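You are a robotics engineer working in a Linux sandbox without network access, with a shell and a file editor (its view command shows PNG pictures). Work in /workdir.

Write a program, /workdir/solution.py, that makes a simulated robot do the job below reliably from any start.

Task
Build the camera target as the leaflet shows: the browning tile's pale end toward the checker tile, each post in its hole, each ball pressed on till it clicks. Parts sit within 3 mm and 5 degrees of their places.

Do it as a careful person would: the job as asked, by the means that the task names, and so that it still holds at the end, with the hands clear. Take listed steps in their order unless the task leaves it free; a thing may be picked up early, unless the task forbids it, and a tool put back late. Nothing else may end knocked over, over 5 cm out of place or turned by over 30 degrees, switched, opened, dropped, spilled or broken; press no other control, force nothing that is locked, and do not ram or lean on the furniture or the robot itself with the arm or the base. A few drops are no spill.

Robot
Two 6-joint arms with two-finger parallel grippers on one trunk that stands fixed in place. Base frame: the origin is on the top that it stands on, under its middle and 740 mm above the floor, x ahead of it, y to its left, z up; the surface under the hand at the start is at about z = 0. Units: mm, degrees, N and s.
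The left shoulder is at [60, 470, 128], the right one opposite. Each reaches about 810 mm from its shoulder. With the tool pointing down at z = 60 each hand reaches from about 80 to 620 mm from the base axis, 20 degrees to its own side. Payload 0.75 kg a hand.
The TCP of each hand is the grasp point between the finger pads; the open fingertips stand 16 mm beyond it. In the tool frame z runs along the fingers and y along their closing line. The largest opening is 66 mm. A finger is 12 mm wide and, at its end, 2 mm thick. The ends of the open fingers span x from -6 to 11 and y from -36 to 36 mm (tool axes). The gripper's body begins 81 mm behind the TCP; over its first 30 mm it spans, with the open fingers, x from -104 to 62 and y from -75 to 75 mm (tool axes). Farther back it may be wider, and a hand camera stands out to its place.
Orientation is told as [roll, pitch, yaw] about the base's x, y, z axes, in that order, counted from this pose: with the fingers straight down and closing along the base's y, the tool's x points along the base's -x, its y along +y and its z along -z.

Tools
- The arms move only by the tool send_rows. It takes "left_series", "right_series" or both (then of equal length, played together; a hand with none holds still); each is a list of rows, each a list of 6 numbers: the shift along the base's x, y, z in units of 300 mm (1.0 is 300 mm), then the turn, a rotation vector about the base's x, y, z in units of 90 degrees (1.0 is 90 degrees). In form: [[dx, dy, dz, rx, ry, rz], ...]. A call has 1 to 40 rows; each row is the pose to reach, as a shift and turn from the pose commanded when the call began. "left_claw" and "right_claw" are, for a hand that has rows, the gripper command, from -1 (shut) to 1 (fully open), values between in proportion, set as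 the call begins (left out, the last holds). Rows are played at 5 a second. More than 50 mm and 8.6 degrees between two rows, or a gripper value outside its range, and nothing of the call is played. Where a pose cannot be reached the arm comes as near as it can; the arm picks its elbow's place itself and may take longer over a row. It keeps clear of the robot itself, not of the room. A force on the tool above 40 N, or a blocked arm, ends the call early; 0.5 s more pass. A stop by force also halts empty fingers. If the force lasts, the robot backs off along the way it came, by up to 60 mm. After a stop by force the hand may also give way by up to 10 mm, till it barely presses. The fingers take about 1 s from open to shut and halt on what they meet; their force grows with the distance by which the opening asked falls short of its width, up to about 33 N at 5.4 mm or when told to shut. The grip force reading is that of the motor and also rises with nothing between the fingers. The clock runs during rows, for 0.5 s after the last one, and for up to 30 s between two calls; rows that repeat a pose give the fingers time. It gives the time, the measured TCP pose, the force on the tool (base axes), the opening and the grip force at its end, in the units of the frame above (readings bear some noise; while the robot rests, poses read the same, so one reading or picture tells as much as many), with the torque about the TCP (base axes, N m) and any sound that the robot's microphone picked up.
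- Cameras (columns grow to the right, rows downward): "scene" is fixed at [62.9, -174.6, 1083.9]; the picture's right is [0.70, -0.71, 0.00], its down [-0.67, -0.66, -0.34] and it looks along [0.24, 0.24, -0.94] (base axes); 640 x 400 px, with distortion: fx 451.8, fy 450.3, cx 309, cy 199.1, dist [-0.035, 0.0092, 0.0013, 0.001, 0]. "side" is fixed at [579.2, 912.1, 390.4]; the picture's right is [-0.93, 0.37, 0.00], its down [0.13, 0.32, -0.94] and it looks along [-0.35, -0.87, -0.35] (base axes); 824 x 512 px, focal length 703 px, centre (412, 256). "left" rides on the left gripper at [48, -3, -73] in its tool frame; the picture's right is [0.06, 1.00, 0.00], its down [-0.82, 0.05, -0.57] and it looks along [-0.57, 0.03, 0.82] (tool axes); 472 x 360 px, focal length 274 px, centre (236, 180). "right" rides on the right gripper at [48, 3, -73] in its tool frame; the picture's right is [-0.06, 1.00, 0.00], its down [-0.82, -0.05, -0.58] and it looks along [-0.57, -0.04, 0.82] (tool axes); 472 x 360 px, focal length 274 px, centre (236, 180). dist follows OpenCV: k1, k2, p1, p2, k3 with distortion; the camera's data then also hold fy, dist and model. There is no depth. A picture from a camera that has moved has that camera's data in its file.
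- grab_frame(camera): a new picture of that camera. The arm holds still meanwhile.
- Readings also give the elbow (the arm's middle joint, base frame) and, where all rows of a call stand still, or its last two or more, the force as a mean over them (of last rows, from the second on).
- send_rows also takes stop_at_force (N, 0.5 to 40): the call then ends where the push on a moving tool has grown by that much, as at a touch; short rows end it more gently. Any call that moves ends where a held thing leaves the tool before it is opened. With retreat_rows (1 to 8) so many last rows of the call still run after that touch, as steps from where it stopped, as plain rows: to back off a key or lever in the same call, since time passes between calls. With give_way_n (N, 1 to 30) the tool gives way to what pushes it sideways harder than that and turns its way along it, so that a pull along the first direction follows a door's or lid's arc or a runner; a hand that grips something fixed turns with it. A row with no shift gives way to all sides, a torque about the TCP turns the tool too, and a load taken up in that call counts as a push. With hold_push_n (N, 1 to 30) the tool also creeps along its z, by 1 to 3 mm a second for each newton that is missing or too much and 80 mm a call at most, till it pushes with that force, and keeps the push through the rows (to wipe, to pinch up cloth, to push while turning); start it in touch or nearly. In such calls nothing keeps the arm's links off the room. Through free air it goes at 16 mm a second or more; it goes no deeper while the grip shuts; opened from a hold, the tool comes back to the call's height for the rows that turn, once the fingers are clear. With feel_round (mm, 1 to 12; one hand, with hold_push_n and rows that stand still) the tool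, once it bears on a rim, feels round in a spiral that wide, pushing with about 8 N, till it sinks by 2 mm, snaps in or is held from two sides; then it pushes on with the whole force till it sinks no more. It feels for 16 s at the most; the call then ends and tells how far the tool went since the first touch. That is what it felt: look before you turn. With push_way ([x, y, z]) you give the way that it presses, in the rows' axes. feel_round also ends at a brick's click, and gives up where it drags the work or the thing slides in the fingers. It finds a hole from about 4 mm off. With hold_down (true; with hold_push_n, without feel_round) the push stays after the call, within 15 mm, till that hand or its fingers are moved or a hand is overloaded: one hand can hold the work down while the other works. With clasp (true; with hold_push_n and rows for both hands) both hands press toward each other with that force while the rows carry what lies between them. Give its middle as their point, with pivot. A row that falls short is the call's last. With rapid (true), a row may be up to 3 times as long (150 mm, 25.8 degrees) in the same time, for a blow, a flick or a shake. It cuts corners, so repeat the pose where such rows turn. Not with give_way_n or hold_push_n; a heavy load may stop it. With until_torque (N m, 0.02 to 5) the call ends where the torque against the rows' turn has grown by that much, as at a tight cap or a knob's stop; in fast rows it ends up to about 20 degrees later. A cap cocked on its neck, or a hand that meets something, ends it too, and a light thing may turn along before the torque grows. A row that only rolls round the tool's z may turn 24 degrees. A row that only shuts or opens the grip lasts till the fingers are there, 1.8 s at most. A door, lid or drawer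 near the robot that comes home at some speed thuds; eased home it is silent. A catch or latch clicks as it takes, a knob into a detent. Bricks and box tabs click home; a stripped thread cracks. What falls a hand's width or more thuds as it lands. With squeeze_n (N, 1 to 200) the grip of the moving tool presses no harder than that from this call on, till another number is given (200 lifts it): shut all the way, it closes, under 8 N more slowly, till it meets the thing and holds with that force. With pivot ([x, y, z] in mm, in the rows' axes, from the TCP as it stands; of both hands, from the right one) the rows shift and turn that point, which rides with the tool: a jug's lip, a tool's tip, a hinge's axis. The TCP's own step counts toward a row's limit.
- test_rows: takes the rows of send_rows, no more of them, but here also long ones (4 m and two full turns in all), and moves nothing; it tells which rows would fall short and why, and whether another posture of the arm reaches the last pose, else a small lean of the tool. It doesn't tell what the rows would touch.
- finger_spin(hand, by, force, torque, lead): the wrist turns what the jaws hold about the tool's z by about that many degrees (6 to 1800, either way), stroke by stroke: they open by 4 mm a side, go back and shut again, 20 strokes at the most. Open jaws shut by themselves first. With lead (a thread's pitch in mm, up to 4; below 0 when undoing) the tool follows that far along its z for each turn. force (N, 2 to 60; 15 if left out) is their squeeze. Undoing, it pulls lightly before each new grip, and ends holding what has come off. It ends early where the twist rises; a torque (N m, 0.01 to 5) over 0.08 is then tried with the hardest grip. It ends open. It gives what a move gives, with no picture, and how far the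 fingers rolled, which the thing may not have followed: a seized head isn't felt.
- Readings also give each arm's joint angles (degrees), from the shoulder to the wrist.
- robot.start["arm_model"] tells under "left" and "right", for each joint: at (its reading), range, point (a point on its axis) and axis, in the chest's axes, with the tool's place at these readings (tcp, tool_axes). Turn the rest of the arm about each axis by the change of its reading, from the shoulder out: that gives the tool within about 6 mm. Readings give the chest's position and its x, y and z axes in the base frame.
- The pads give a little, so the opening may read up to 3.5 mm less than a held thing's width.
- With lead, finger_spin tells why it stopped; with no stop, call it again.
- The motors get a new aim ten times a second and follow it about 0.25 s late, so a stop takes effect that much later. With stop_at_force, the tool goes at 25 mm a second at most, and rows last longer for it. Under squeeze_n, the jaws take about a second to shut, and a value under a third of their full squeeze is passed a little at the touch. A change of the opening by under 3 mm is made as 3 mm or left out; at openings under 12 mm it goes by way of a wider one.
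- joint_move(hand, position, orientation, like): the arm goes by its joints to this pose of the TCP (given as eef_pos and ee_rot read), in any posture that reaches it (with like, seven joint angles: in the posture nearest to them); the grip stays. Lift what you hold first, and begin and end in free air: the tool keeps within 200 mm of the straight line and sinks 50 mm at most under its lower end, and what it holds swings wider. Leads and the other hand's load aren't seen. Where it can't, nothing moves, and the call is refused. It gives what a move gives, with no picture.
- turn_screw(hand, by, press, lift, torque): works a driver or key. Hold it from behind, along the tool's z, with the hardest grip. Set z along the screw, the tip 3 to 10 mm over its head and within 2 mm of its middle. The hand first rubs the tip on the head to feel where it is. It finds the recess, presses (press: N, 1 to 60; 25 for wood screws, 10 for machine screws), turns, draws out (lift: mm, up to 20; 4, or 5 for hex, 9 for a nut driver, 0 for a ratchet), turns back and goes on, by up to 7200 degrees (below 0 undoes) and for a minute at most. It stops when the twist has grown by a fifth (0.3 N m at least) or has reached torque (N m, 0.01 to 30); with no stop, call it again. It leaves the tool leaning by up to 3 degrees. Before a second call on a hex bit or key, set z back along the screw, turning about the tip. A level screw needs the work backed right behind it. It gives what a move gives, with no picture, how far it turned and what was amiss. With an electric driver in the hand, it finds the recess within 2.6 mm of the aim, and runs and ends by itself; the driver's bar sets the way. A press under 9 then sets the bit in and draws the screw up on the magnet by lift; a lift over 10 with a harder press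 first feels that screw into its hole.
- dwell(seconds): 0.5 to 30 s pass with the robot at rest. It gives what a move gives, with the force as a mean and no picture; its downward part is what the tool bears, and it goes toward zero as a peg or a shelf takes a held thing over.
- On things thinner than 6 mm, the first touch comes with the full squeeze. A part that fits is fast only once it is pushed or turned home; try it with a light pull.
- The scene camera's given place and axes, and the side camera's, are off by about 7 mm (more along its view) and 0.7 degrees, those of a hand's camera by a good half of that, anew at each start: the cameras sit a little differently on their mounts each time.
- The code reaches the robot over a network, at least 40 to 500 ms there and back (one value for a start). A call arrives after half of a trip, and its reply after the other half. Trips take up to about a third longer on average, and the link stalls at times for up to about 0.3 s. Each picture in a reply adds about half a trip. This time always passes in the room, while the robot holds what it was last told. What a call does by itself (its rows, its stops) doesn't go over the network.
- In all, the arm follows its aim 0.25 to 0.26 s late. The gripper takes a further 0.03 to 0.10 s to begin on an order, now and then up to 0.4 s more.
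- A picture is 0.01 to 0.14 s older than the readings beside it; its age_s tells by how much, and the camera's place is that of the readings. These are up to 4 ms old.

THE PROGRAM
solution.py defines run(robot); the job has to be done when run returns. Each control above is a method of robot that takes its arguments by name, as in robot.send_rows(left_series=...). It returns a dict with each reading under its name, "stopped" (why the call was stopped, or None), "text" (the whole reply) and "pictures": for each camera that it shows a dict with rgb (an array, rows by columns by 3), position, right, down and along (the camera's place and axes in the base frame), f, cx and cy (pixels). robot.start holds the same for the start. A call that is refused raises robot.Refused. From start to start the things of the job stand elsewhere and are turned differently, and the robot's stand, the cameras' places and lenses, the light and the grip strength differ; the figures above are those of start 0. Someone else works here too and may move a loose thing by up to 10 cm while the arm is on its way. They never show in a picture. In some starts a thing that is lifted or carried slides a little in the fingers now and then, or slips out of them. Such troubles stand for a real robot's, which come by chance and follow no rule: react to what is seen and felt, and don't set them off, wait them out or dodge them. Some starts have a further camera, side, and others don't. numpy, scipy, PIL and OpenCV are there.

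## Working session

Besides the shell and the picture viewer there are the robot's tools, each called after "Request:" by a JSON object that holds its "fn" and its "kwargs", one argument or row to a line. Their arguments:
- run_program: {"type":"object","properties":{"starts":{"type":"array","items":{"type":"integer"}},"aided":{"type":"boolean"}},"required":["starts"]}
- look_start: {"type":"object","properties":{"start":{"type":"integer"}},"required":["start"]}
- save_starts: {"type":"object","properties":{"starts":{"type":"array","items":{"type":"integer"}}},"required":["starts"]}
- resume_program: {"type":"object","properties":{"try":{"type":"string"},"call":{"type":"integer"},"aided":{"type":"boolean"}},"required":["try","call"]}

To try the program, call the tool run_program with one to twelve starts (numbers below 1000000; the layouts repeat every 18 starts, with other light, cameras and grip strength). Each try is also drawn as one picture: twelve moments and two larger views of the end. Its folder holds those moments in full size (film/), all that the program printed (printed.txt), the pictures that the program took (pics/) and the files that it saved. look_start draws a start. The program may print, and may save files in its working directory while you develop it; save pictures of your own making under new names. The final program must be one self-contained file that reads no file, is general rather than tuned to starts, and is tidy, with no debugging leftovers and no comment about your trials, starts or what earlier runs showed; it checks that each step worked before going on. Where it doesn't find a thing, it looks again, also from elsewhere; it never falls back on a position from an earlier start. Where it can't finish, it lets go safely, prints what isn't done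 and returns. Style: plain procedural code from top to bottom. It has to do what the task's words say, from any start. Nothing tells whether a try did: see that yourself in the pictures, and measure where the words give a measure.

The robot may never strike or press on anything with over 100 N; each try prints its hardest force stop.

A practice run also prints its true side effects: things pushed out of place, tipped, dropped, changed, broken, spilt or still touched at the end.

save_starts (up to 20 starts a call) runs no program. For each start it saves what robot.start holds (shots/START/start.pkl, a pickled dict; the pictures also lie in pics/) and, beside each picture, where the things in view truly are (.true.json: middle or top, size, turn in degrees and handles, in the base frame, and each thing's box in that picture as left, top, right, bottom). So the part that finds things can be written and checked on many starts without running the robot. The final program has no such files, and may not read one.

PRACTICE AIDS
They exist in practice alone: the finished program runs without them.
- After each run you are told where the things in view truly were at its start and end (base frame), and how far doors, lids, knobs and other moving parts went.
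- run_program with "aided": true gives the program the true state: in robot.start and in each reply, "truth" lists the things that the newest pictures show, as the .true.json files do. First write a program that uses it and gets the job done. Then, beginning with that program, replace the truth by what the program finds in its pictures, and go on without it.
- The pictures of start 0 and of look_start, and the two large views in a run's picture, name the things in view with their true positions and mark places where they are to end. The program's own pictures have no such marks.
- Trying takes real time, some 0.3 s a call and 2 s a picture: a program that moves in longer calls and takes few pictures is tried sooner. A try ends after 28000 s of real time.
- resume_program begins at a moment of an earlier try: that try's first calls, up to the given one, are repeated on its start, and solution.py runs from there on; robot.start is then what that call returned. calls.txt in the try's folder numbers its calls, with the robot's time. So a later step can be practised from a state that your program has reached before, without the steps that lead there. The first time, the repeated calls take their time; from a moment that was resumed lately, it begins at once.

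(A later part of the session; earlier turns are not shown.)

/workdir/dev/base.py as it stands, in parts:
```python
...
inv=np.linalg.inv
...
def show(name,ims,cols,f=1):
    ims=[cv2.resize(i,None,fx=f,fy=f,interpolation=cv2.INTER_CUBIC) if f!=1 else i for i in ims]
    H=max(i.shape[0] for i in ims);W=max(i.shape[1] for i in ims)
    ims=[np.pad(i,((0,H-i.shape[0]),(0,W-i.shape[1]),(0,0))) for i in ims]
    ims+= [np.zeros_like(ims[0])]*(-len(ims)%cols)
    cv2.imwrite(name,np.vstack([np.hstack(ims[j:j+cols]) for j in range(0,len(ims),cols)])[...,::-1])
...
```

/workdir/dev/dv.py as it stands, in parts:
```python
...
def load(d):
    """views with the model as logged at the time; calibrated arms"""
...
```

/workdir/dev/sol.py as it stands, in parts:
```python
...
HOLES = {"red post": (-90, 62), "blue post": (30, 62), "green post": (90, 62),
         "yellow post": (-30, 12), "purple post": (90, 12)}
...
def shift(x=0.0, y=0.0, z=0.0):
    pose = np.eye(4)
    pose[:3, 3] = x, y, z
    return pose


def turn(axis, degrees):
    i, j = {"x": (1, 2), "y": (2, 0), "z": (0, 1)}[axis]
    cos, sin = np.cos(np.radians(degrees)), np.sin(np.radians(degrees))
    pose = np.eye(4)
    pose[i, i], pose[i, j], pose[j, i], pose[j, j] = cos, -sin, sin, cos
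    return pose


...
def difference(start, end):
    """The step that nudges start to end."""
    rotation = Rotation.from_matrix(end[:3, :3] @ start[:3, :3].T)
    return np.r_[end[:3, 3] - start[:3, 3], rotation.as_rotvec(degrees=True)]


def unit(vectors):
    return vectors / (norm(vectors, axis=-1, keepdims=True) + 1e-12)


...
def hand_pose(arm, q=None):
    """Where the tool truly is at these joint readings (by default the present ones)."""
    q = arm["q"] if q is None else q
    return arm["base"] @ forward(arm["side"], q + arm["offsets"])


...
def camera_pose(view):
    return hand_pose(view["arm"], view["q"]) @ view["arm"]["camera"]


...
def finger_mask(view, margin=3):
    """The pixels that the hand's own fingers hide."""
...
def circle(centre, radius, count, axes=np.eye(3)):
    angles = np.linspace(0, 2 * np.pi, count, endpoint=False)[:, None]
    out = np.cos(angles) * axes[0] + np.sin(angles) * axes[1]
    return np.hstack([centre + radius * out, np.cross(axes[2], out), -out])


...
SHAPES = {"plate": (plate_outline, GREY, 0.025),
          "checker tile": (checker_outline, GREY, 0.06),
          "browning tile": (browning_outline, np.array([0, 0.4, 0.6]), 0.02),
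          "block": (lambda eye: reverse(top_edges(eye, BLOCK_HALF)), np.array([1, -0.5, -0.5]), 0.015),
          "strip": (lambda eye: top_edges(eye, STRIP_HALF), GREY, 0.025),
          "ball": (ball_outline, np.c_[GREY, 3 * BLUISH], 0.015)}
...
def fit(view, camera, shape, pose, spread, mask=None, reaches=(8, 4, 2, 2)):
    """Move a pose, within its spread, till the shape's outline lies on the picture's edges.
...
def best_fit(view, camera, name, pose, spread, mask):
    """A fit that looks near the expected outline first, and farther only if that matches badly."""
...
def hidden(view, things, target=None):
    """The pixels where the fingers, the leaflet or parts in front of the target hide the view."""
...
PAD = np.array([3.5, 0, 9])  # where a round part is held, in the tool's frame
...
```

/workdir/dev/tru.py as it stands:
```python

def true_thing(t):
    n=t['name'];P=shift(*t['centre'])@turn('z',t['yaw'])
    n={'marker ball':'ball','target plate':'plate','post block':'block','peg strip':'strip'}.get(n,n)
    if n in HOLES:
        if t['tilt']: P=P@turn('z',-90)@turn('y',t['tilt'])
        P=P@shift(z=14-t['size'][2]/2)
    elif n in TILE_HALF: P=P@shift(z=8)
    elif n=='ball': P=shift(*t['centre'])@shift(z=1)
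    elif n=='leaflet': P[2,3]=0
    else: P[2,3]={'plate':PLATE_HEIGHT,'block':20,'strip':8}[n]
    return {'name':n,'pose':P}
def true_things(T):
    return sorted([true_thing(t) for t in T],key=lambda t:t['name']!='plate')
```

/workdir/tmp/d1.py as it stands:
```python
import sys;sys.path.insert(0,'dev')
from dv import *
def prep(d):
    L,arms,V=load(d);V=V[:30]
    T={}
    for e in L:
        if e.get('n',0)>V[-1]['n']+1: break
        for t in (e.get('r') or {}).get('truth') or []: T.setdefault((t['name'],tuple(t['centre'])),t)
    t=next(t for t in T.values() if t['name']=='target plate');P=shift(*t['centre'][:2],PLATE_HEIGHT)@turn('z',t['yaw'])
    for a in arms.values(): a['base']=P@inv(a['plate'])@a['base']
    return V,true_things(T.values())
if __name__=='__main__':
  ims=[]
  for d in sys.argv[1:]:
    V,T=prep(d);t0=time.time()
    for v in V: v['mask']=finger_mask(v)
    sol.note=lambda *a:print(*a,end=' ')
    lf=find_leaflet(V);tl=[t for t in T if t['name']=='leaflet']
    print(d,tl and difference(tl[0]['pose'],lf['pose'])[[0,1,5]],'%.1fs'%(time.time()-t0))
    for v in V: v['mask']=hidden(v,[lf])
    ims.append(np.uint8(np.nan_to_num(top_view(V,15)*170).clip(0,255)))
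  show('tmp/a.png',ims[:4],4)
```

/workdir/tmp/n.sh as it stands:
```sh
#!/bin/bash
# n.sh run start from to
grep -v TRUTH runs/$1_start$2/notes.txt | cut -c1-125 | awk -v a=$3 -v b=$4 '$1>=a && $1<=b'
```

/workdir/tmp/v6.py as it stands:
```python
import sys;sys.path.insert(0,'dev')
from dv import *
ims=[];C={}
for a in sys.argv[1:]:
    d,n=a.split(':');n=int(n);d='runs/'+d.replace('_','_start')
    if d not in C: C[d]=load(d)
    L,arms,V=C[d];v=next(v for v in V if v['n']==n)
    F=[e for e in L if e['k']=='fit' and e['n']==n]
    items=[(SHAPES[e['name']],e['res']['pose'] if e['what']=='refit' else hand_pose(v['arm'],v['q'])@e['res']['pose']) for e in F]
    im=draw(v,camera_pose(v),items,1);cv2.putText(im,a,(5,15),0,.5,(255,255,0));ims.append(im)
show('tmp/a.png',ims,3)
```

Request:
{"fn": "run_program", "kwargs": {
  "starts": [54,59,61,67],
  "aided": true
}}

```text
start 54: the program ran to its end; ended at 813 s after 561 calls; force stops 0; side effects: none; picture: runs/016_start54/film.png
truly, at the start (base frame, mm): target plate middle [193.0, 174.0, 13.0], turned -83.0 degrees; checker tile middle [391.0, -56.0, 8.0], turned -75.0 degrees; browning tile middle [270.0, -347.0, 8.0], turned -6.0 degrees; red post middle [427.0, 349.0, 13.0], turned 160.0 degrees; blue post middle [493.0, 249.0, 51.0], turned -11.0 degrees; green post middle [452.0, 463.0, 44.0], turned 134.0 degrees; yellow post middle [345.0, 245.0, 36.0], turned -93.0 degrees; purple post middle [237.0, 428.0, 29.0], turned -48.0 degrees; marker ball middle [480.0, 113.0, 14.0], turned -42.0 degrees; marker ball middle [370.0, -215.0, 14.0], turned 179.0 degrees; marker ball middle [147.0, -117.0, 14.0], turned -173.0 degrees; marker ball middle [353.0, -310.0, 14.0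], turned 15.0 degrees; marker ball middle [452.0, -172.0, 14.0], turned -124.0 degrees; peg strip middle [300.0, -150.0, 7.0], turned -90.0 degrees; leaflet middle [624.0, -110.0, 133.0], turned -90.0 degrees; post block middle [350.0, 430.0, 10.0], turned -90.0 degrees
truly, at the end (base frame, mm): target plate middle [193.0, 174.0, 13.0], turned -83.0 degrees; checker tile middle [137.0, 226.0, 30.0], turned -83.0 degrees; browning tile middle [149.0, 121.0, 30.0], turned -83.0 degrees; red post middle [244.0, 271.0, 67.0], turned -11.0 degrees; blue post middle [258.0, 152.0, 59.0], turned -38.0 degrees; green post middle [265.0, 92.0, 52.0], turned 112.0 degrees; yellow post middle [201.0, 205.0, 44.0], turned -82.0 degrees; purple post middle [216.0, 86.0, 37.0], turned -98.0 degrees; marker ball middle [216.0, 86.0, 72.0], turned 85.0 degrees; marker ball middle [201.0, 205.0, 86.0], turned 114.0 degrees; marker ball middle [265.0, 92.0, 101.0], turned -167.0 degrees; marker ball middle [258.0, 152.0, 116.0], turned -68.0 degrees; marker ball middle [244.0, 271.0, 131.0], turned -73.0 degrees; post block middle [350.0, 430.0, 10.0], turned -90.0 degrees
Setback 375 the ball won't go into its place
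done 12 561 812.9
cpu 103

start 59: the program ran to its end; ended at 710 s after 507 calls; force stops 0; side effects: none; picture: runs/016_start59/film.png
truly, at the start (base frame, mm): target plate middle [250.0, 90.0, 13.0], turned 69.0 degrees; checker tile middle [453.0, -145.0, 8.0], turned 79.0 degrees; browning tile middle [392.0, -339.0, 8.0], turned -165.0 degrees; red post middle [181.0, 295.0, 13.0], turned 29.0 degrees; blue post middle [338.0, 578.0, 51.0], turned 139.0 degrees; green post middle [530.0, 184.0, 44.0], turned 119.0 degrees; yellow post middle [555.0, 353.0, 36.0], turned -16.0 degrees; purple post middle [471.0, 309.0, 29.0], turned -40.0 degrees; marker ball middle [161.0, -367.0, 14.0], turned -170.0 degrees; marker ball middle [442.0, -31.0, 14.0], turned -17.0 degrees; marker ball middle [240.0, -143.0, 14.0], turned -143.0 degrees; marker ball middle [76.0, -127.0, 14.0], turned -112.0 degrees; marker ball middle [349.0, -128.0, 14.0], turned -59.0 degrees; post block middle [350.0, 380.0, 10.0], turned -90.0 degrees; peg strip middle [300.0, -200.0, 7.0], turned -90.0 degrees; leaflet middle [620.0, -184.0, 133.0], turned -92.0 degrees
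truly, at the end (base frame, mm): target plate middle [250.0, 90.0, 13.0], turned 69.0 degrees; checker tile middle [276.0, 18.0, 30.0], turned 69.0 degrees; browning tile middle [315.0, 116.0, 30.0], turned 69.0 degrees; red post middle [160.0, 28.0, 67.0], turned 38.0 degrees; blue post middle [204.0, 140.0, 59.0], turned 40.0 degrees; green post middle [226.0, 196.0, 52.0], turned 99.0 degrees; yellow post middle [229.0, 66.0, 44.0], turned -66.0 degrees; purple post middle [272.0, 177.0, 37.0], turned -66.0 degrees; marker ball middle [272.0, 177.0, 72.0], turned 49.0 degrees; marker ball middle [229.0, 66.0, 86.0], turned 7.0 degrees; marker ball middle [226.0, 196.0, 101.0], turned -120.0 degrees; marker ball middle [204.0, 140.0, 116.0], turned -88.0 degrees; marker ball middle [160.0, 28.0, 131.0], turned 24.0 degrees; post block middle [350.0, 380.0, 10.0], turned -90.0 degrees; peg strip middle [300.0, -200.0, 7.0], turned -90.0 degrees
done 12 507 709.8
cpu 70

start 61: the program ran to its end; ended at 940 s after 498 calls; force stops 0; side effects: none; picture: runs/016_start61/film.png
truly, at the start (base frame, mm): target plate middle [384.0, 88.0, 13.0], turned -85.0 degrees; checker tile middle [453.0, -116.0, 8.0], turned 68.0 degrees; browning tile middle [452.0, -201.0, 8.0], turned 1.0 degrees; red post middle [296.0, 577.0, 13.0], turned -66.0 degrees; blue post middle [132.0, 239.0, 51.0], turned 155.0 degrees; green post middle [446.0, 406.0, 44.0], turned 132.0 degrees; yellow post middle [276.0, 359.0, 36.0], turned 117.0 degrees; purple post middle [267.0, 290.0, 29.0], turned 58.0 degrees; marker ball middle [486.0, -348.0, 14.0], turned -165.0 degrees; marker ball middle [340.0, -360.0, 14.0], turned -2.0 degrees; marker ball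 middle [236.0, -168.0, 14.0], turned 60.0 degrees; marker ball middle [226.0, -100.0, 14.0], turned 90.0 degrees; marker ball middle [104.0, -311.0, 14.0], turned 132.0 degrees; peg strip middle [300.0, -200.0, 7.0], turned -90.0 degrees; post block middle [350.0, 380.0, 10.0], turned -90.0 degrees; leaflet middle [624.0, -184.0, 133.0], turned -90.0 degrees
truly, at the end (base frame, mm): target plate middle [384.0, 88.0, 13.0], turned -85.0 degrees; checker tile middle [328.0, 141.0, 30.0], turned 95.0 degrees; browning tile middle [338.0, 36.0, 30.0], turned -85.0 degrees; red post middle [438.0, 183.0, 67.0], turned -40.0 degrees; blue post middle [448.0, 64.0, 59.0], turned -174.0 degrees; green post middle [453.0, 4.0, 52.0], turned 110.0 degrees; yellow post middle [393.0, 119.0, 44.0], turned 110.0 degrees; purple post middle [404.0, 0.0, 37.0], turned -70.0 degrees; marker ball middle [404.0, 0.0, 72.0], turned -115.0 degrees; marker ball middle [393.0, 119.0, 86.0], turned -178.0 degrees; marker ball middle [453.0, 4.0, 101.0], turned -70.0 degrees; marker ball middle [448.0, 64.0, 116.0], turned 125.0 degrees; marker ball middle [438.0, 183.0, 131.0], turned 167.0 degrees; post block middle [350.0, 380.0, 10.0], turned -90.0 degrees; peg strip middle [300.0, -200.0, 7.0], turned -90.0 degrees
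done 12 498 940.2
cpu 122

start 67: the program ran to its end; ended at 898 s after 635 calls; force stops 0; side effects: ct post0 is still touched; picture: runs/016_start67/film.png
truly, at the start (base frame, mm): target plate middle [311.0, -6.0, 13.0], turned -88.0 degrees; checker tile middle [169.0, -191.0, 8.0], turned -60.0 degrees; browning tile middle [234.0, -517.0, 8.0], turned -133.0 degrees; red post middle [474.0, 62.0, 13.0], turned -42.0 degrees; blue post middle [442.0, 270.0, 51.0], turned 130.0 degrees; green post middle [265.0, 484.0, 44.0], turned 108.0 degrees; yellow post middle [124.0, 244.0, 36.0], turned 76.0 degrees; purple post middle [196.0, 401.0, 13.0], turned -72.0 degrees; marker ball middle [153.0, -98.0, 14.0], turned -34.0 degrees; marker ball middle [328.0, -172.0, 14.0], turned 126.0 degrees; marker ball middle [162.0, -302.0, 14.0], turned 153.0 degrees; marker ball middle [323.0, -269.0, 14.0], turned -38.0 degrees; marker ball middle [375.0, -196.0, 14.0], turned -28.0 degrees; peg strip middle [250.0, -300.0, 7.0], turned -90.0 degrees; post block middle [297.0, 294.0, 10.0], turned -86.0 degrees; leaflet middle [556.0, -267.0, 133.0], turned -93.0 degrees
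truly, at the end (base frame, mm): target plate middle [311.0, -6.0, 13.0], turned -88.0 degrees; checker tile middle [259.0, 50.0, 30.0], turned -88.0 degrees; browning tile middle [263.0, -56.0, 30.0], turned -88.0 degrees; red post middle [308.0, 472.0, 315.0], turned 94.0 degrees; blue post middle [374.0, -34.0, 59.0], turned 107.0 degrees; green post middle [376.0, -94.0, 52.0], turned 150.0 degrees; yellow post middle [322.0, 24.0, 44.0], turned 92.0 degrees; purple post middle [326.0, -96.0, 37.0], turned 32.0 degrees; marker ball middle [153.0, -98.0, 14.0], turned -34.0 degrees; marker ball middle [328.0, -172.0, 14.0], turned 126.0 degrees; marker ball middle [162.0, -302.0, 14.0], turned 153.0 degrees; marker ball middle [323.0, -269.0, 14.0], turned -38.0 degrees; marker ball middle [375.0, -196.0, 14.0], turned -28.0 degrees; post block middle [297.0, 294.0, 10.0], turned -86.0 degrees; peg strip middle [250.0, -300.0, 7.0], turned -90.0 degrees; leaflet middle [556.0, -267.0, 133.0], turned -93.0 degrees
Setback 372 the red post won't go into its place
Setback 468 the red post won't go into its place
Setback 525 the red post isn't in the fingers as it should be
Setback 582 the red post isn't in the fingers as it should be
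done 6 635 897.0
cpu 89
```

```bash
cd /workdir; cat > tmp/r3.py <<'E'
import sys,re
for d in sys.argv[1:]:
    out=[];cur=None
    for l in open(d+'/notes.txt'):
        w=l.split()
        if len(w)<2: continue
        if w[1]=='PLAN':
            m=re.search(r'-> (.*) (left|right) (\S+) cost (\S+)',l);cur=[w[2][:3]+('>T' if m[1]=='table' else '')+':'+m[2][0]+m[3][:-2]+'@'+w[0],0];out.append(cur)
        if w[1]=='at': cur[1]+=1
        if w[1]=='SETBACK': cur[0]+='!'
    print(d[5:],' '.join(f'{a}x{b}' for a,b in out))
E
python tmp/r3.py runs/016_*; tmp/n.sh 016 67 290 372 | cut -c1-110
```

```text
016_start54 che:l15@68x1 bro:r15@97x1 pur:l0@126x1 yel:l0@153x1 gre:l0@177x1 blu:l15@201x1 red:l60@225x5 bal:l0@270x1 bal:r45@301!x8 bal:r45@428x1 bal:l15@448x1 bal:r30@480x1 bal>T:r0@510x0 bal:l0@534x1
016_start59 che:r0@68x1 bro>T:r0@98x0 bro:l0@119x1 pur:l15@150x2 yel:l15@185x1 gre:l15@210x1 blu:l0@236x4 red>T:l95@282x0 red:l60@304x1 bal:r45@333x1 bal:r15@364x1 bal:l30@400x2 bal:l15@441x1 bal:r0@473x1
016_start61 che:r30@69x2 bro:r0@105x1 pur:l15@136x3 yel:l15@176x1 gre:l15@206x1 blu:l15@232x1 red>T:l95@259x0 red:l60@279x3 bal:r15@320x1 bal:r45@350x1 bal:r30@380x1 bal:l15@411x1 bal>T:r15@446x0 bal:l0@467x1
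016_start67 che:r0@70x1 bro:r15@95x1 yel:l15@122x2 gre:l30@150x2 blu:l15@188x1 pur>T:l115@213x0 pur:l60@232x6 red>T:l115@291x0 red:l75@315!x8 red:l71@425!x8 red:l71@521!x0 red:l71@578!x0
291    refit purpl m0.97 s0.33 [-0.  -0.  -0.5 -0.2 -0.1 -0. ]
291    miss [-0.  -0.  -0.5 -0.2 -0.1 -0. ]
291 PLAN red post [503.7  94.9  16.9] -> table left 115.0 cost 18.1 468.6
293    refit red p m0.99 s1.00 [ 0.3 -0.5 -1.4  0.1 -0.   0.1]
295    refit red p m1.00 s0.78 [-0.6 -0.7 -2.  -0.7  0.6  0. ]
297    refit red p m0.86 s0.84 [-0.4 -0.7 -0.3 -0.2  0.2 -0. ]
302    gap 14.6
304    held red p m0.99 s0.59 [ 2.5  1.2 -3.6  0.   1.2  0.1]
306    held red p m0.99 s0.59 [-0.1 -0.   0.1 -0.  -0.1 -0.1]
311    lower [ 0.4 -1.9  0. ]
315    refit red p m0.99 s0.79 [ 0.3 -5.1 -3.5 -1.2  0.7  0.3]
315    miss [ 0.3 -5.1 -3.5 -1.2  0.7  0.3]
315 PLAN red post [165.3  64.9  13. ] -> plate left 75.0 cost 7.6 511.0
317    refit red p m0.99 s1.00 [ 0.8  1.5  1.9  0.5 -0.3  0. ]
319    refit red p m0.93 s1.00 [ 0.6  0.5 -1.6  1.3 -0.7  0.1]
322    refit red p m0.91 s1.00 [-0.3 -0.4 -1.1 -0.6  0.3 -0. ]
327    gap 14.3
329    held red p m0.74 s0.85 [-0.2 -1.2  1.9 -0.  -3.5  0. ]
331    refit plate m0.97 s0.11 [-0.3 -0.1 -0.3  0.  -0.  -0.1]
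333    held red p m0.61 s0.85 [-0.2  0.1  0.4 -0.  -0.2  0.1]
333    refit plate m0.97 s0.12 [ 0.4 -0.  -0.  -0.   0.  -0.1]
336    held red p m0.64 s0.86 [-0.2  0.1  0.4 -0.  -0.2  0. ]
336    refit plate m0.97 s0.20 [ 0.  -0.1  0.  -0.  -0.  -0.1]
337    at [ 0.7  0.2 17.1]
338    lower [ 0.8 -0.8 14.9]
339    lower [ 0.6 -0.1 21. ]
340    held red p m0.71 s0.86 [ 0.4 -0.1 -0.8  0.   0.5 -0. ]
340    refit plate m0.97 s0.18 [-0.3 -0.1 -0.1  0.   0.   0. ]
342    at [ 0.3  0.5 16.3]
343    lower [ 0.9 -0.8 14.5]
344    lower [ 0.1 -0.6 18.6]
345    held red p m0.60 s0.85 [-0.1 -0.   0.1  0.  -0.1 -0. ]
345    refit plate m0.95 s0.15 [ 0.1  0.1  0.2 -0.  -0.  -0. ]
346    at [-0.9 -0.2 17.6]
347    lower [-0.6 -0.4 14.3]
348    lower [ 0.  -0.1 17.4]
349    held red p m0.64 s0.86 [-0.2  0.   0.4 -0.  -0.2  0. ]
349    refit plate m0.96 s0.15 [-0.2 -0.  -0.3  0.  -0.   0.1]
353    at [ 0.9 -0.  17.3]
354    lower [ 1.  -2.2 14.9]
355    lower [ 1.7 -1.  19.4]
356    held red p m0.68 s0.86 [-0.3  0.1  0.5 -0.  -0.3  0. ]
356    refit plate m0.99 s0.15 [ 0.2  0.3  0.2 -0.  -0.  -0. ]
358    at [-0.9  0.1 17. ]
359    lower [ 1.  -0.6 14.7]
360    lower [-0.  -0.6 19.3]
361    held red p m0.64 s0.86 [-0. -0.  0.  0.  0. -0.]
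361    refit plate m0.96 s0.17 [-0.2 -0.3  0.   0.   0.  -0. ]
362    at [ 1.2 -0.6 17.7]
363    lower [ 1.5 -1.3 14.7]
364    lower [-0.1 -0.  19. ]
365    held red p m0.67 s0.86 [ 0.1 -0.  -0.1  0.   0.1 -0. ]
365    refit plate m0.95 s0.16 [-0.1 -0.   0.   0.   0.   0. ]
366    at [-0.9  1.  18.5]
367    lower [-0.3 -1.  14.7]
368    lower [ 0.6 -0.3 19.5]
369    held red p m0.63 s0.86 [-0.1  0.   0.1  0.  -0.  -0. ]
369    refit plate m0.97 s0.17 [ 0.3  0.  -0.3 -0.  -0.   0. ]
370    at [-1.2 -1.3 16.4]
371    lower [ 0.  -0.7 14.9]
372    lower [-1.3 -0.8 19.7]
372 SETBACK the red post won't go into its place
```

```bash
cd /workdir; sed -i 's/im=draw(v,camera_pose(v),items,1)/im=draw(v,camera_pose(v),items,1 if len(sys.argv)>3 else 2)/' tmp/v6.py; python tmp/v6.py 016_67:322 016_67:329 016_67:336 016_67:262 016_54:245 016_54:320; tmp/n.sh 016 67 232 290 | cut -c1-110 | head -50
```

```text
232    refit purpl m0.92 s1.00 [ 0.6 -1.3 -1.9  0.6  0.7  0.1]
232    miss [ 0.6 -1.3 -1.9  0.6  0.7  0.1]
232 PLAN purple post [165.6  68.7  14.6] -> plate left 60.0 cost 12.0 384.9
234    refit purpl m0.99 s1.00 [ 1.  -1.5  0.2 -0.2 -0.3  0.1]
236    refit purpl m0.98 s1.00 [-0.7  0.4 -0.9 -0.1 -0.2  0. ]
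239    refit purpl m0.99 s1.00 [-0.7 -0.   0.9 -0.2 -0.2 -0. ]
241    gap 14.3
243    held purpl m1.00 s0.74 [-1.  -0.   1.4 -0.  -4.   0.1]
245    refit plate m1.00 s0.24 [-0.1  0.1  0.  -0.   0.   0.2]
247    held purpl m0.89 s0.74 [-0.2  0.   0.4 -0.  -0.1  0. ]
247    refit plate m0.91 s0.05 [ 0.1 -0.3 -0.4  0.  -0.   0. ]
251    held purpl m0.92 s0.74 [ 0.1 -0.  -0.1  0.2 -0.1 -0.2]
251    refit plate m0.96 s0.16 [-0.3  0.4  0.4  0.  -0.   0. ]
252    at [-0.4 -0.3 17.5]
253    lower [ 0.2 -1.1 12.3]
254    lower [ 0.4 -0.5 16.6]
255    held purpl m0.97 s0.74 [ 0.1  0.  -0.3 -0.   0.1  0. ]
255    refit plate m0.90 s0.14 [-0.1  0.2  0.1  0.  -0.  -0.1]
259    at [ 0.5  0.9 14.8]
260    lower [ 0.   0.3 12.8]
261    lower [-0.1  0.2 20.1]
262    held purpl m0.93 s0.74 [ 0.  -0.   0.   0.  -0.1 -0. ]
262    refit plate m0.95 s0.15 [-0.  -0.2  0.  -0.   0.   0. ]
266    at [ 0.2 -1.7 19.6]
267    lower [ 0.8 -2.3 13.6]
268    lower [ 0.4 -2.2 18.2]
269    held purpl m1.00 s0.74 [-0.1  0.   0.2  0.  -0.2 -0. ]
269    refit plate m0.94 s0.14 [ 0.2  0.1 -0.4 -0.   0.   0. ]
272    at [ 0.3 -0.  15.7]
273    lower [-0.4 -0.9 13.3]
274    lower [ 0.3  0.2 20.4]
275    held purpl m0.93 s0.74 [ 0.1 -0.  -0.1  0.1  0.2 -0.1]
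275    refit plate m0.95 s0.15 [-0.2 -0.1  0.3  0.  -0.  -0. ]
278    at [-0.3  0.1 18.2]
279    lower [ 0.8  0.4 12.7]
280    lower [-0.4  1.1 17.4]
281    held purpl m0.96 s0.74 [-0.   0.   0.1 -0.1  0.   0.1]
281    refit plate m0.92 s0.15 [ 0.2  0.1  0.2 -0.   0.  -0. ]
284    at [ 0.8 -0.7 16.7]
285    lower [-0.2  1.  11.1]
286    lower [-0.8  0.6  2.8]
287    press 4 [-0.7  1.   0.5]Traceback (most recent call last):
  File "/workdir/tmp/v6.py", line 7, in <module>
    L,arms,V=C[d];v=next(v for v in V if v['n']==n)
                    ~~~~^^^^^^^^^^^^^^^^^^^^^^^^^^^
StopIteration
```

```bash
cd /workdir; tmp/n.sh 016 54 225 260 | grep held | head -4; tmp/n.sh 016 54 301 345 | head -30; tmp/n.sh 016 59 236 275 | grep held | head -3
```

```text
238    held red p m0.92 s0.85 [-0.5 -1.5  0.5  0.4 -0.4 -0.7]
242    held red p m0.84 s0.84 [-0.   0.1  0.  -0.1 -0.   0.2]
244    held red p m0.86 s0.84 [-0.   0.  -0.  -0.  -0.1  0. ]
248    held red p m0.86 s0.84 [ 0.   0.  -0.  -0.   0.   0.1]
301 PLAN ball [ 370. -215.   15.] -> yellow post right 45.0 cost 9.0 473.0
303    refit ball m0.94 s1.00 [ 3.3  0.6 -0.2  0.   0.   0. ]
305    refit ball m0.85 s1.00 [-0.5 -0.2 -0.1  0.   0.  -0. ]
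308    refit ball m0.83 s1.00 [ 0.2 -0.   0.1  0.   0.  -0. ]
312    gap 21.6
314    held ball m0.74 s0.56 [ 0.5  0.  -1.2  0.  -0.   0. ]
316    refit plate m1.00 s0.18 [0.9 0.  0.2 0.  0.  0.1]
316    refit yello m0.93 s0.39 [ 0.   1.5  1.3 -0.5 -0.1  0. ]
318    held ball m0.78 s0.56 [ 0.1 -0.  -0.1 -0.   0.  -0. ]
318    refit plate m1.00 s0.07 [-0.5 -0.1 -0.2 -0.  -0.  -0. ]
318    refit yello m0.00 s0.00 [0. 0. 0. 0. 0. 0.]
323    held ball m0.78 s0.56 [ 0. -0. -0.  0.  0.  0.]
323    refit plate m1.00 s0.08 [-0.3  0.5 -0.  -0.   0.  -0. ]
323    refit yello m0.96 s0.27 [-0.2 -0.   0.1  0.1  0.2 -0. ]
327    at [ 0.6  0.1 12.2]
328    lower [0.7 2.5 8.8]
329    lower [ 0.6  1.3 10.6]
330    held ball m0.74 s0.56 [-0.  0.  0.  0.  0.  0.]
330    refit plate m1.00 s0.08 [ 0.2 -0.2 -0.2 -0.  -0.   0. ]
330    refit yello m0.97 s0.33 [ 0.  -0.1  0.1  0.1  0.1 -0. ]
334    at [ 0.7 -0.1  8.4]
335    lower [-0.9  1.1  6.9]
336    lower [-0.9  0.5 11.2]
337    held ball m0.78 s0.56 [-0. -0.  0.  0.  0.  0.]
337    refit plate m1.00 s0.08 [ 0.1  0.3 -0.3 -0.   0.  -0. ]
337    refit yello m1.00 s0.34 [-0.2 -0.   0.1  0.1  0.  -0. ]
339    at [ 0.6 -0.4 10.4]
340    lower [0.2 0.3 8.3]
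341    lower [-0.2 -1.8 10.2]
342    held ball m0.78 s0.56 [ 0. -0. -0.  0.  0.  0.]
248    held blue  m0.94 s0.57 [ 0.3  0.4  0.4  0.6  0.5 -0. ]
252    held blue  m0.76 s0.56 [ 0.2 -0.  -0.5  0.  -0.7  0. ]
257    held blue  m0.74 s0.55 [ 0.1 -0.  -0.  -0.1  0.1 -0. ]
```

```bash
cd /workdir; python tmp/v6.py 016_67:322 016_67:329 016_67:336 016_67:262 016_54:244 016_54:330
```

```text
(no output)
```

View /workdir/tmp/a.png

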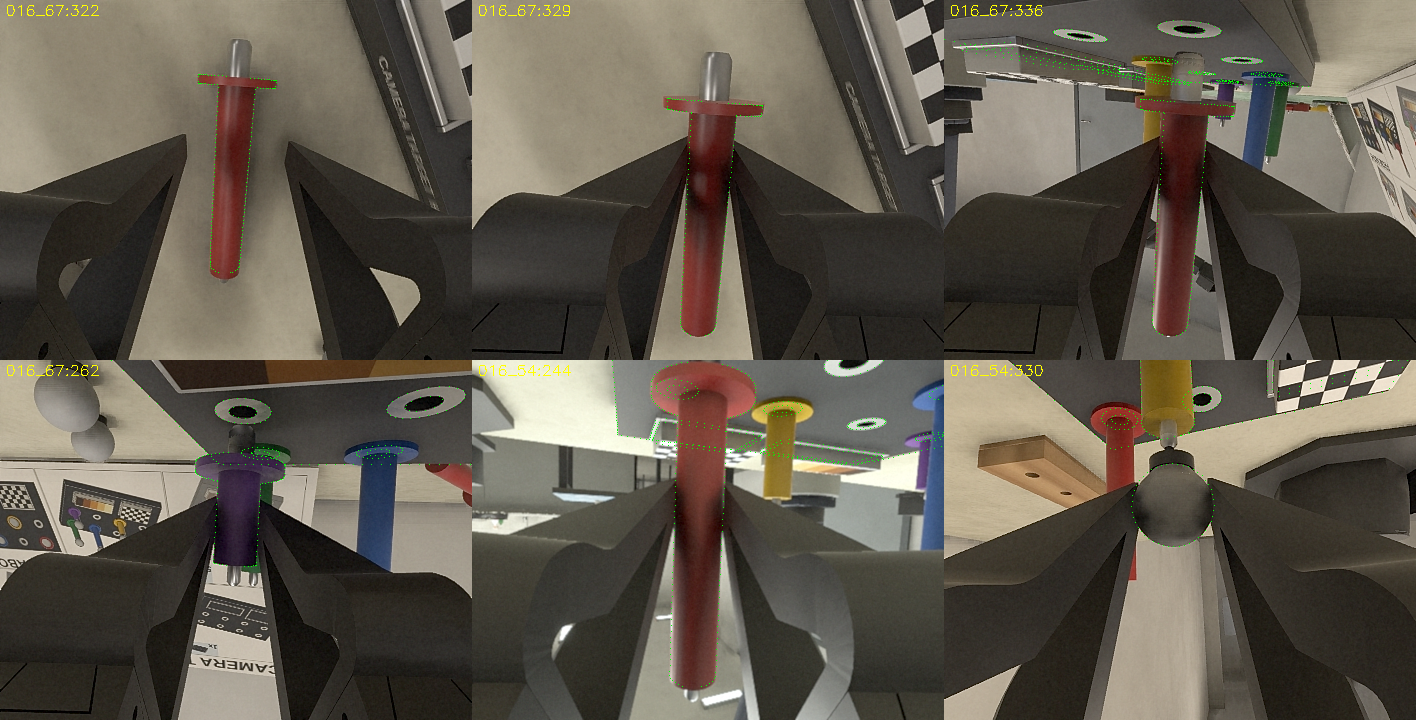

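```bash
cd /workdir; cat > tmp/b1.py <<'E'
import sys;sys.path.insert(0,'dev')
from dv import *
R=[]
for d in sys.argv[1:]:
    L,arms,V=load(d)
    F={}
    for e in L:
        if e['k']=='fit' and e['name']=='plate' and e['res']['match']>.9 and e['res']['seen']>.1: F[e['n']]=e['res']['pose']
    for v in V:
        if v['n'] not in F: continue
        P=F[v['n']];cam=camera_pose(v)
        T=[t for t in true_things(v['truth'] or [])]
        pl=[t for t in T if t['name']=='plate']
        if not pl: continue
        th=[]
        for t in T:
            if t['name'] in HOLES and norm((pl[0]['pose']@shift(*HOLES[t['name']])-t['pose'])[:3,3])<2.5 and (not v['held'] or v['held']['name']!=t['name']):
                th.append({'name':t['name'],'pose':P@shift(*HOLES[t['name']])})
            elif t['name']=='ball' and t['pose'][2,3]>60: th.append({'name':'ball','pose':P@inv(pl[0]['pose'])@t['pose']})
        if v['held']: th.append(v['held'])
        for t in th:
            if t is v['held'] or t['name']=='ball': continue
            m=hidden(v,th,t)
            r=fit(v,cam,SHAPES[t['name']],t['pose'],[5,5,5,.3,.3,.3],m,(5,3,2,2))
            if r['match']>.8 and r['seen']>.7:
                ray=(t['pose']-cam)[:3,3];e=difference(t['pose'],r['pose'])[:3]
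                R.append((d[-2:],t['name'],norm(ray),e@unit(ray),np.degrees(np.arcsin(-unit(ray)[2])),r['match'],v['n'],e[2]-(e@unit(ray))*unit(ray)[2]))
import collections
for n in HOLES:
    for lo,hi in((60,130),(130,180),(180,300)):
        x=np.array([r[2:6]+r[7:] for r in R if r[1]==n and lo<r[2]<hi])
        if len(x): print(n,len(x),'dist %.0f err %.2f sd %.2f  (%.2f%%) z %.2f'%(x[:,0].mean(),np.median(x[:,1]),x[:,1].std(),100*np.median(x[:,1]/x[:,0]),np.median(x[:,4])))
for s in sorted({r[0] for r in R}):
    x=np.array([r[2:6] for r in R if r[0]==s]);print(s,len(x),'%.2f%% sd %.2f'%(100*np.median(x[:,1]/x[:,0]),100*np.std(x[:,1]/x[:,0])))
E
python tmp/b1.py runs/016_* runs/014_*
```

```text
Traceback (most recent call last):
  File "/workdir/tmp/b1.py", line 8, in <module>
    if e['k']=='fit' and e['name']=='plate' and e['res']['match']>.9 and e['res']['seen']>.1: F[e['n']]=e['res']['pose']
                                                                                                ~^^^^^
KeyError: 'n'
```

```bash
cd /workdir; python tmp/b1.py runs/016_*
```

```text
red post 8 dist 230 err 1.53 sd 0.89  (0.61%) z 0.04
blue post 2 dist 162 err 2.04 sd 0.00  (1.26%) z -0.36
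blue post 27 dist 223 err 0.48 sd 1.56  (0.22%) z -0.10
green post 2 dist 289 err 6.54 sd 0.52  (2.26%) z 0.64
yellow post 7 dist 171 err 1.67 sd 0.73  (0.96%) z -0.13
yellow post 4 dist 200 err 1.53 sd 0.96  (0.74%) z -0.27
purple post 1 dist 173 err 1.28 sd 0.00  (0.74%) z -0.11
purple post 6 dist 270 err 6.09 sd 2.60  (2.37%) z 0.44
54 11 1.12% sd 0.98
59 15 0.42% sd 0.94
61 15 1.13% sd 1.08
67 21 0.24% sd 0.50
```

```bash
cd /workdir; cat > tmp/b2.py <<'E'
import sys;sys.path.insert(0,'dev')
from dv import *
import re
for d in sys.argv[1:]:
    L,arms,V=load(d);V={v['n']:v for v in V};cur=None;out=[]
    for l in open(d+'/notes.txt'):
        w=l.split()
        if len(w)<2 or not w[0].isdigit(): continue
        n=int(w[0])
        if w[1]=='PLAN': cur=dict(name=w[2],tilt=re.search(r'(left|right) (\S+)',l)[2],ev=[]);out.append(cur)
        if w[1]=='held': v=V[n];m=w
        if w[1] in('at','lower','press') and cur['name'] not in('checker','browning'):
            o=np.array(re.search(r'\[(.*)\]',l)[1].split(),float);cam=camera_pose(v)
            tip=hand_pose(v['arm'],v['q'])@v['held']['in_hand']@shift(z=-14)
            ray=unit((tip-cam)[:3,3]);a=unit(ray[:2]);cur['el']=np.degrees(np.arcsin(-ray[2]));cur['ev'].append((w[1],o[:2]@a,o[1]*a[0]-o[0]*a[1],o[2]))
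    for c in out:
        ev=c['ev']
        if not any(e[0]=='at' for e in ev): continue
        tr=[ev[i+1] for i,e in enumerate(ev) if e[0]=='at']
        pr=[e for e in ev if e[0]=='press']
        print(d[-2:],c['name'][:3],c['tilt'][:-2],'el%.0f'%c['el'],' '.join('(%.1f %.1f|%.1f)'%e[1:] for e in tr),'IN (%.1f %.1f|%.1f)'%pr[0][1:] if pr else '--')
E
python tmp/b2.py runs/016_*
```

```text
54 pur 0 el71 (1.4 -0.0|11.0) IN (1.2 -0.2|-0.1)
54 yel 0 el70 (0.3 0.0|8.7) IN (0.4 0.1|-0.6)
54 gre 0 el70 (-0.0 -0.4|9.5) IN (-0.1 -0.4|-0.3)
54 blu 15 el63 (0.3 -0.6|8.8) IN (0.5 -1.0|-0.4)
54 red 60 el29 (-0.4 -0.1|14.0) (0.1 -0.1|14.3) (1.1 -0.1|13.9) (1.0 -0.2|14.0) (0.8 0.4|10.2) IN (1.0 0.4|0.3)
54 bal 0 el66 (0.7 -0.8|4.3) IN (0.7 -0.8|0.1)
54 bal 45 el26 (2.6 -0.2|8.8) (0.9 1.1|6.9) (0.3 -0.1|8.3) (0.7 0.1|8.5) (0.4 -0.5|5.3) (0.2 1.4|6.5) (2.3 -1.5|8.8) (0.4 0.9|8.2) --
54 bal 45 el26 (0.1 -0.1|4.9) IN (0.6 -0.9|1.6)
54 bal 15 el52 (0.4 0.4|3.5) IN (1.7 -0.3|1.0)
54 bal 30 el39 (-0.7 0.0|3.4) IN (0.1 -0.2|1.5)
54 bal 0 el66 (-0.0 -0.4|1.3) IN (1.6 -0.5|0.3)
59 pur 15 el57 (3.9 -1.3|12.9) (1.0 0.7|10.9) IN (0.6 0.9|-0.8)
59 yel 15 el56 (0.1 1.1|8.0) IN (-0.1 1.1|-0.5)
59 gre 15 el57 (0.2 0.9|7.7) IN (0.5 1.1|-0.5)
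59 blu 0 el68 (1.2 -0.6|13.3) (1.9 -0.3|13.3) (2.4 0.1|13.0) (0.5 1.1|8.0) IN (1.0 1.3|-0.9)
59 red 60 el38 (0.8 -0.6|10.5) IN (1.4 -0.8|-0.4)
59 bal 45 el77 (-0.9 0.4|3.3) IN (-0.1 0.2|1.0)
59 bal 15 el50 (0.5 -0.4|4.2) IN (1.3 0.2|1.9)
59 bal 30 el38 (4.1 -1.4|7.5) (0.2 0.9|2.3) IN (1.9 0.4|0.4)
59 bal 15 el51 (0.2 1.5|2.2) IN (1.9 1.5|0.3)
59 bal 0 el63 (-0.8 0.6|1.8) IN (-0.1 0.9|1.4)
61 pur 15 el58 (0.1 0.1|12.8) (1.5 -0.3|11.8) (1.1 -0.3|10.4) IN (1.0 -0.4|-0.3)
61 yel 15 el56 (1.1 -0.6|9.9) IN (0.6 0.1|-0.3)
61 gre 15 el56 (0.0 -0.0|7.5) IN (0.2 -0.5|0.6)
61 blu 15 el60 (0.4 -0.3|10.9) IN (0.7 -0.5|-0.1)
61 red 60 el18 (0.6 1.4|14.5) (1.1 0.4|14.4) (2.1 0.3|10.4) IN (2.4 0.3|0.2)
61 bal 15 el52 (0.3 0.4|2.9) IN (0.7 0.4|0.4)
61 bal 45 el75 (0.3 0.2|4.8) IN (0.1 0.1|0.4)
61 bal 30 el39 (-0.2 0.2|3.8) IN (0.5 0.5|0.8)
61 bal 15 el49 (-1.0 -0.2|4.1) IN (-0.2 0.2|0.8)
61 bal 0 el62 (-0.6 -1.1|3.2) IN (0.4 -0.6|0.4)
67 yel 15 el55 (-0.2 0.0|11.8) (-1.5 0.1|8.8) IN (-1.4 -0.0|-0.6)
67 gre 30 el45 (3.8 -1.1|14.1) (0.3 0.0|10.0) IN (-0.1 -0.2|0.8)
67 blu 15 el59 (-0.6 -0.2|10.7) IN (-0.8 -0.3|-0.3)
67 pur 60 el21 (0.4 -1.0|12.3) (-0.1 0.3|12.8) (1.2 -2.1|13.6) (-0.2 -1.0|13.3) (0.7 0.5|12.7) (-0.4 0.9|11.1) IN (-0.9 0.9|0.5)
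67 red 75 el7 (0.4 1.1|14.9) (0.3 1.2|14.5) (0.6 -0.4|14.3) (1.6 1.8|14.9) (0.1 1.2|14.7) (0.5 1.9|14.7) (1.0 0.2|14.7) (0.6 0.3|14.9) --
67 red 71 el7 (0.5 0.6|15.2) (0.2 -0.0|15.3) (0.5 2.1|15.3) (1.3 1.0|15.3) (1.7 1.8|15.6) (1.5 1.9|15.7) (-0.2 1.0|15.8) (1.1 1.3|16.0) --
```

```bash
cd /workdir; cat > tmp/v7.py <<'E'
import sys;sys.path.insert(0,'dev')
from dv import *
ims=[];C={}
for a in sys.argv[1:]:
    d,n=a.split(':');n=int(n);d='runs/'+d.replace('_','_start')
    if d not in C: C[d]=load(d)
    L,arms,V=C[d];v=next(v for v in V if v['n']==n)
    e=[e for e in L if e['k']=='fit' and e['n']==n and e['what']=='held'][0]
    r=best_fit(v,v['arm']['camera'],e['name'],e['prior'],[1,.5,1,1,3,1],finger_mask(v));print(r['match'])
    f=3;im=cv2.resize(np.uint8(255*(v['rgb']/255)**.6),None,fx=f,fy=f,interpolation=cv2.INTER_CUBIC)
    for u,er,ok in zip(*r['dbg']): cv2.circle(im,tuple(int(x) for x in (u+.5)*f),1,(0,0,255) if not ok else (0,255,0) if abs(er)<.8 else (255,255,0) if er>0 else (0,255,255),-1)
    ims.append(im[:,160*f:320*f])
show('tmp/a.png',ims,4)
E
python tmp/v7.py 016_67:329 016_67:336 016_54:330
```

```text
0.7226277372262774
0.6428571428571429
0.7407407407407407
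```

View /workdir/tmp/a.png

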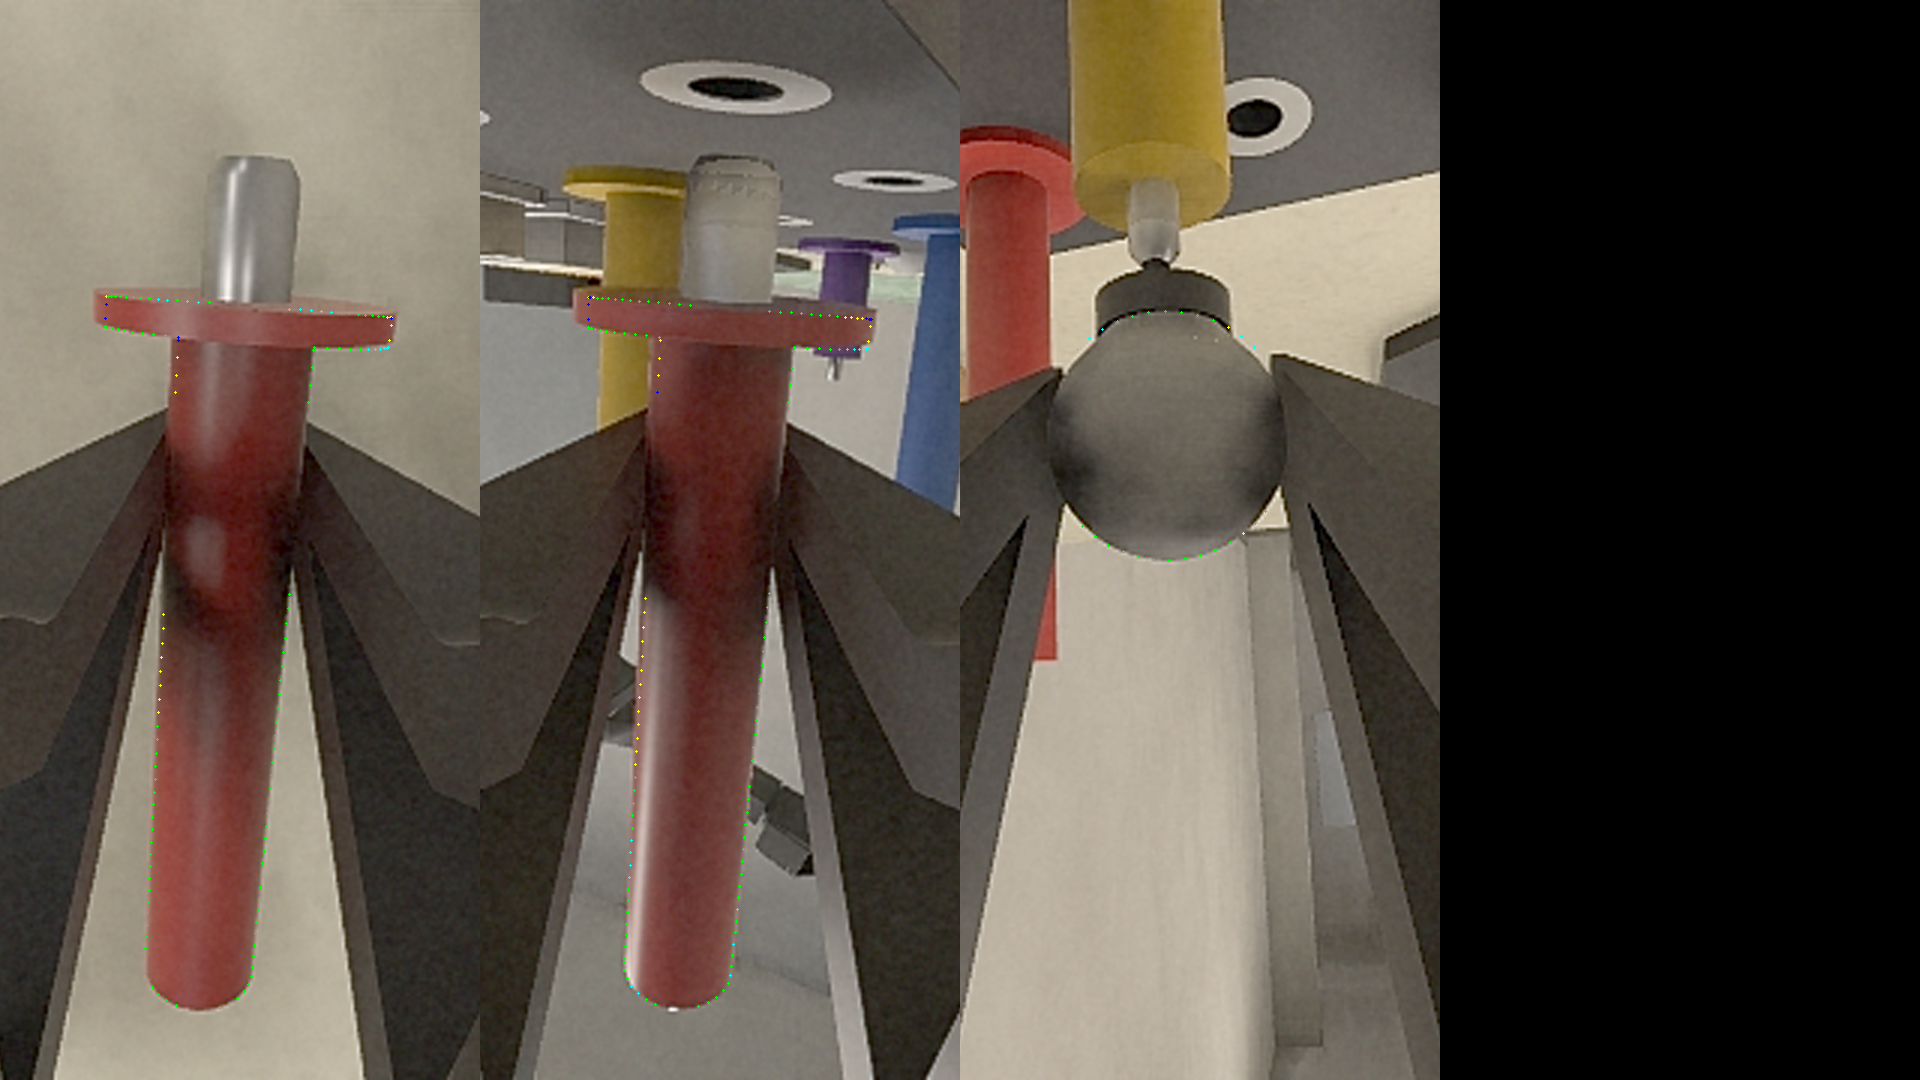

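```bash
cd /workdir; cat > tmp/b3.py <<'E'
import sys;sys.path.insert(0,'dev')
from dv import *
C={}
for a in sys.argv[1:]:
    d,n=a.split(':');n=int(n);d='runs/'+d.replace('_','_start')
    if d not in C: C[d]=load(d)
    L,arms,V=C[d];v=next(v for v in V if v['n']==n)
    e=[e for e in L if e['k']=='fit' and e['n']==n and e['what']=='held'][0]
    cam=v['arm']['camera'];ray=unit((e['prior']-cam)[:3,3]);print(a,e['prior'][:3,3],ray,e['prior'][:3,2])
    for piv in(-10,0,10):
      for s in(-4,0,4):
        p=shift(*(s*ray))@shift(*PAD)@turn('y',piv)@shift(*-PAD)@e['prior']
        r=fit(v,cam,SHAPES[e['name']],p,[4,2,4,2,8,2],finger_mask(v),(16,8,4,2,2))
        print(piv,s,'%.2f'%r['match'],difference(e['prior'],r['pose']))
E
python tmp/b3.py 016_67:329 016_54:244
```

```text
016_67:329 [23.22  1.32 12.87] [-0.33  0.06  0.94] [-0.97 -0.   -0.26]
-10 -4 0.93 [ 2.26 -1.89 -2.7   0.07 -0.72 -0.39]
-10 0 0.78 [ 0.16 -1.48  1.21  0.02 -3.06 -0.16]
-10 4 0.76 [ 0.57 -1.65  0.46  0.05 -2.61 -0.26]
0 -4 0.73 [ 0.22 -1.42  1.06  0.02 -2.97 -0.1 ]
0 0 0.74 [-0.27 -1.28  2.   -0.   -3.54 -0.02]
0 4 0.77 [-0.28 -1.37  2.11  0.03 -3.62 -0.08]
10 -4 0.68 [ 0.68 -1.91 -3.76  0.15  0.58 -0.43]
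10 0 0.92 [ 2.28 -1.9  -2.75  0.19 -0.69 -0.37]
10 4 0.75 [-0.34 -1.23  2.13 -0.01 -3.62  0.01]
016_54:244 [33.31 -0.3  27.93] [-0.12  0.    0.99] [-0.86  0.01 -0.51]
-10 -4 0.85 [-0.02  0.02 -0.   -0.01 -0.14  0.03]
-10 0 0.85 [-0.03  0.02  0.03 -0.01 -0.16  0.04]
-10 4 0.85 [-0.03  0.02  0.05 -0.01 -0.18  0.04]
0 -4 0.85 [-0.01  0.02 -0.05 -0.02 -0.1   0.03]
0 0 0.86 [-0.02  0.02 -0.02 -0.02 -0.12  0.03]
0 4 0.85 [-0.02  0.02  0.01 -0.02 -0.14  0.03]
10 -4 0.85 [-0.    0.02 -0.1  -0.02 -0.06  0.02]
10 0 0.85 [-0.01  0.02 -0.07 -0.03 -0.08  0.02]
10 4 0.85 [-0.01  0.02 -0.04 -0.02 -0.1   0.02]
```

```bash
cd /workdir; cat > tmp/d3.py <<'E'
import sys;sys.path.insert(0,'tmp')
from d1 import *
import os
out={}
for d in sys.argv[1:]:
    try: V,T=prep(d)
    except Exception as e: print(d,'skip',e);continue
    for v in V: v.pop('truth');v['rgb']=np.uint8(v['rgb'])
    pickle.dump((V,T),open('tmp/s_%s.pkl'%d.split('start')[1],'wb'))
E
python tmp/d3.py runs/010_* runs/015_*; ls tmp/s_*; python tmp/d1.py runs/010_start37 runs/010_start38 runs/010_start40 runs/015_start59
```

```text
tmp/s_37.pkl
tmp/s_38.pkl
tmp/s_39.pkl
tmp/s_40.pkl
tmp/s_41.pkl
tmp/s_42.pkl
tmp/s_43.pkl
tmp/s_44.pkl
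tmp/s_46.pkl
tmp/s_49.pkl
tmp/s_50.pkl
tmp/s_52.pkl
tmp/s_54.pkl
tmp/s_55.pkl
tmp/s_59.pkl
tmp/s_61.pkl
tmp/s_67.pkl
tmp/s_69.pkl
tmp/s_70.pkl
tmp/s_71.pkl
leaflet 0.6254693900559567 runs/010_start37 [-2. -2.  1.] 7.5s
leaflet 0.6408097252103067 runs/010_start38 [ 5. -6. -2.] 5.4s
leaflet 0.6383912130170515 runs/010_start40 [ 3. -7. -2.] 5.9s
leaflet 0.6402042791977813 runs/015_start59 [ 2. -1. -1.] 4.1s
```

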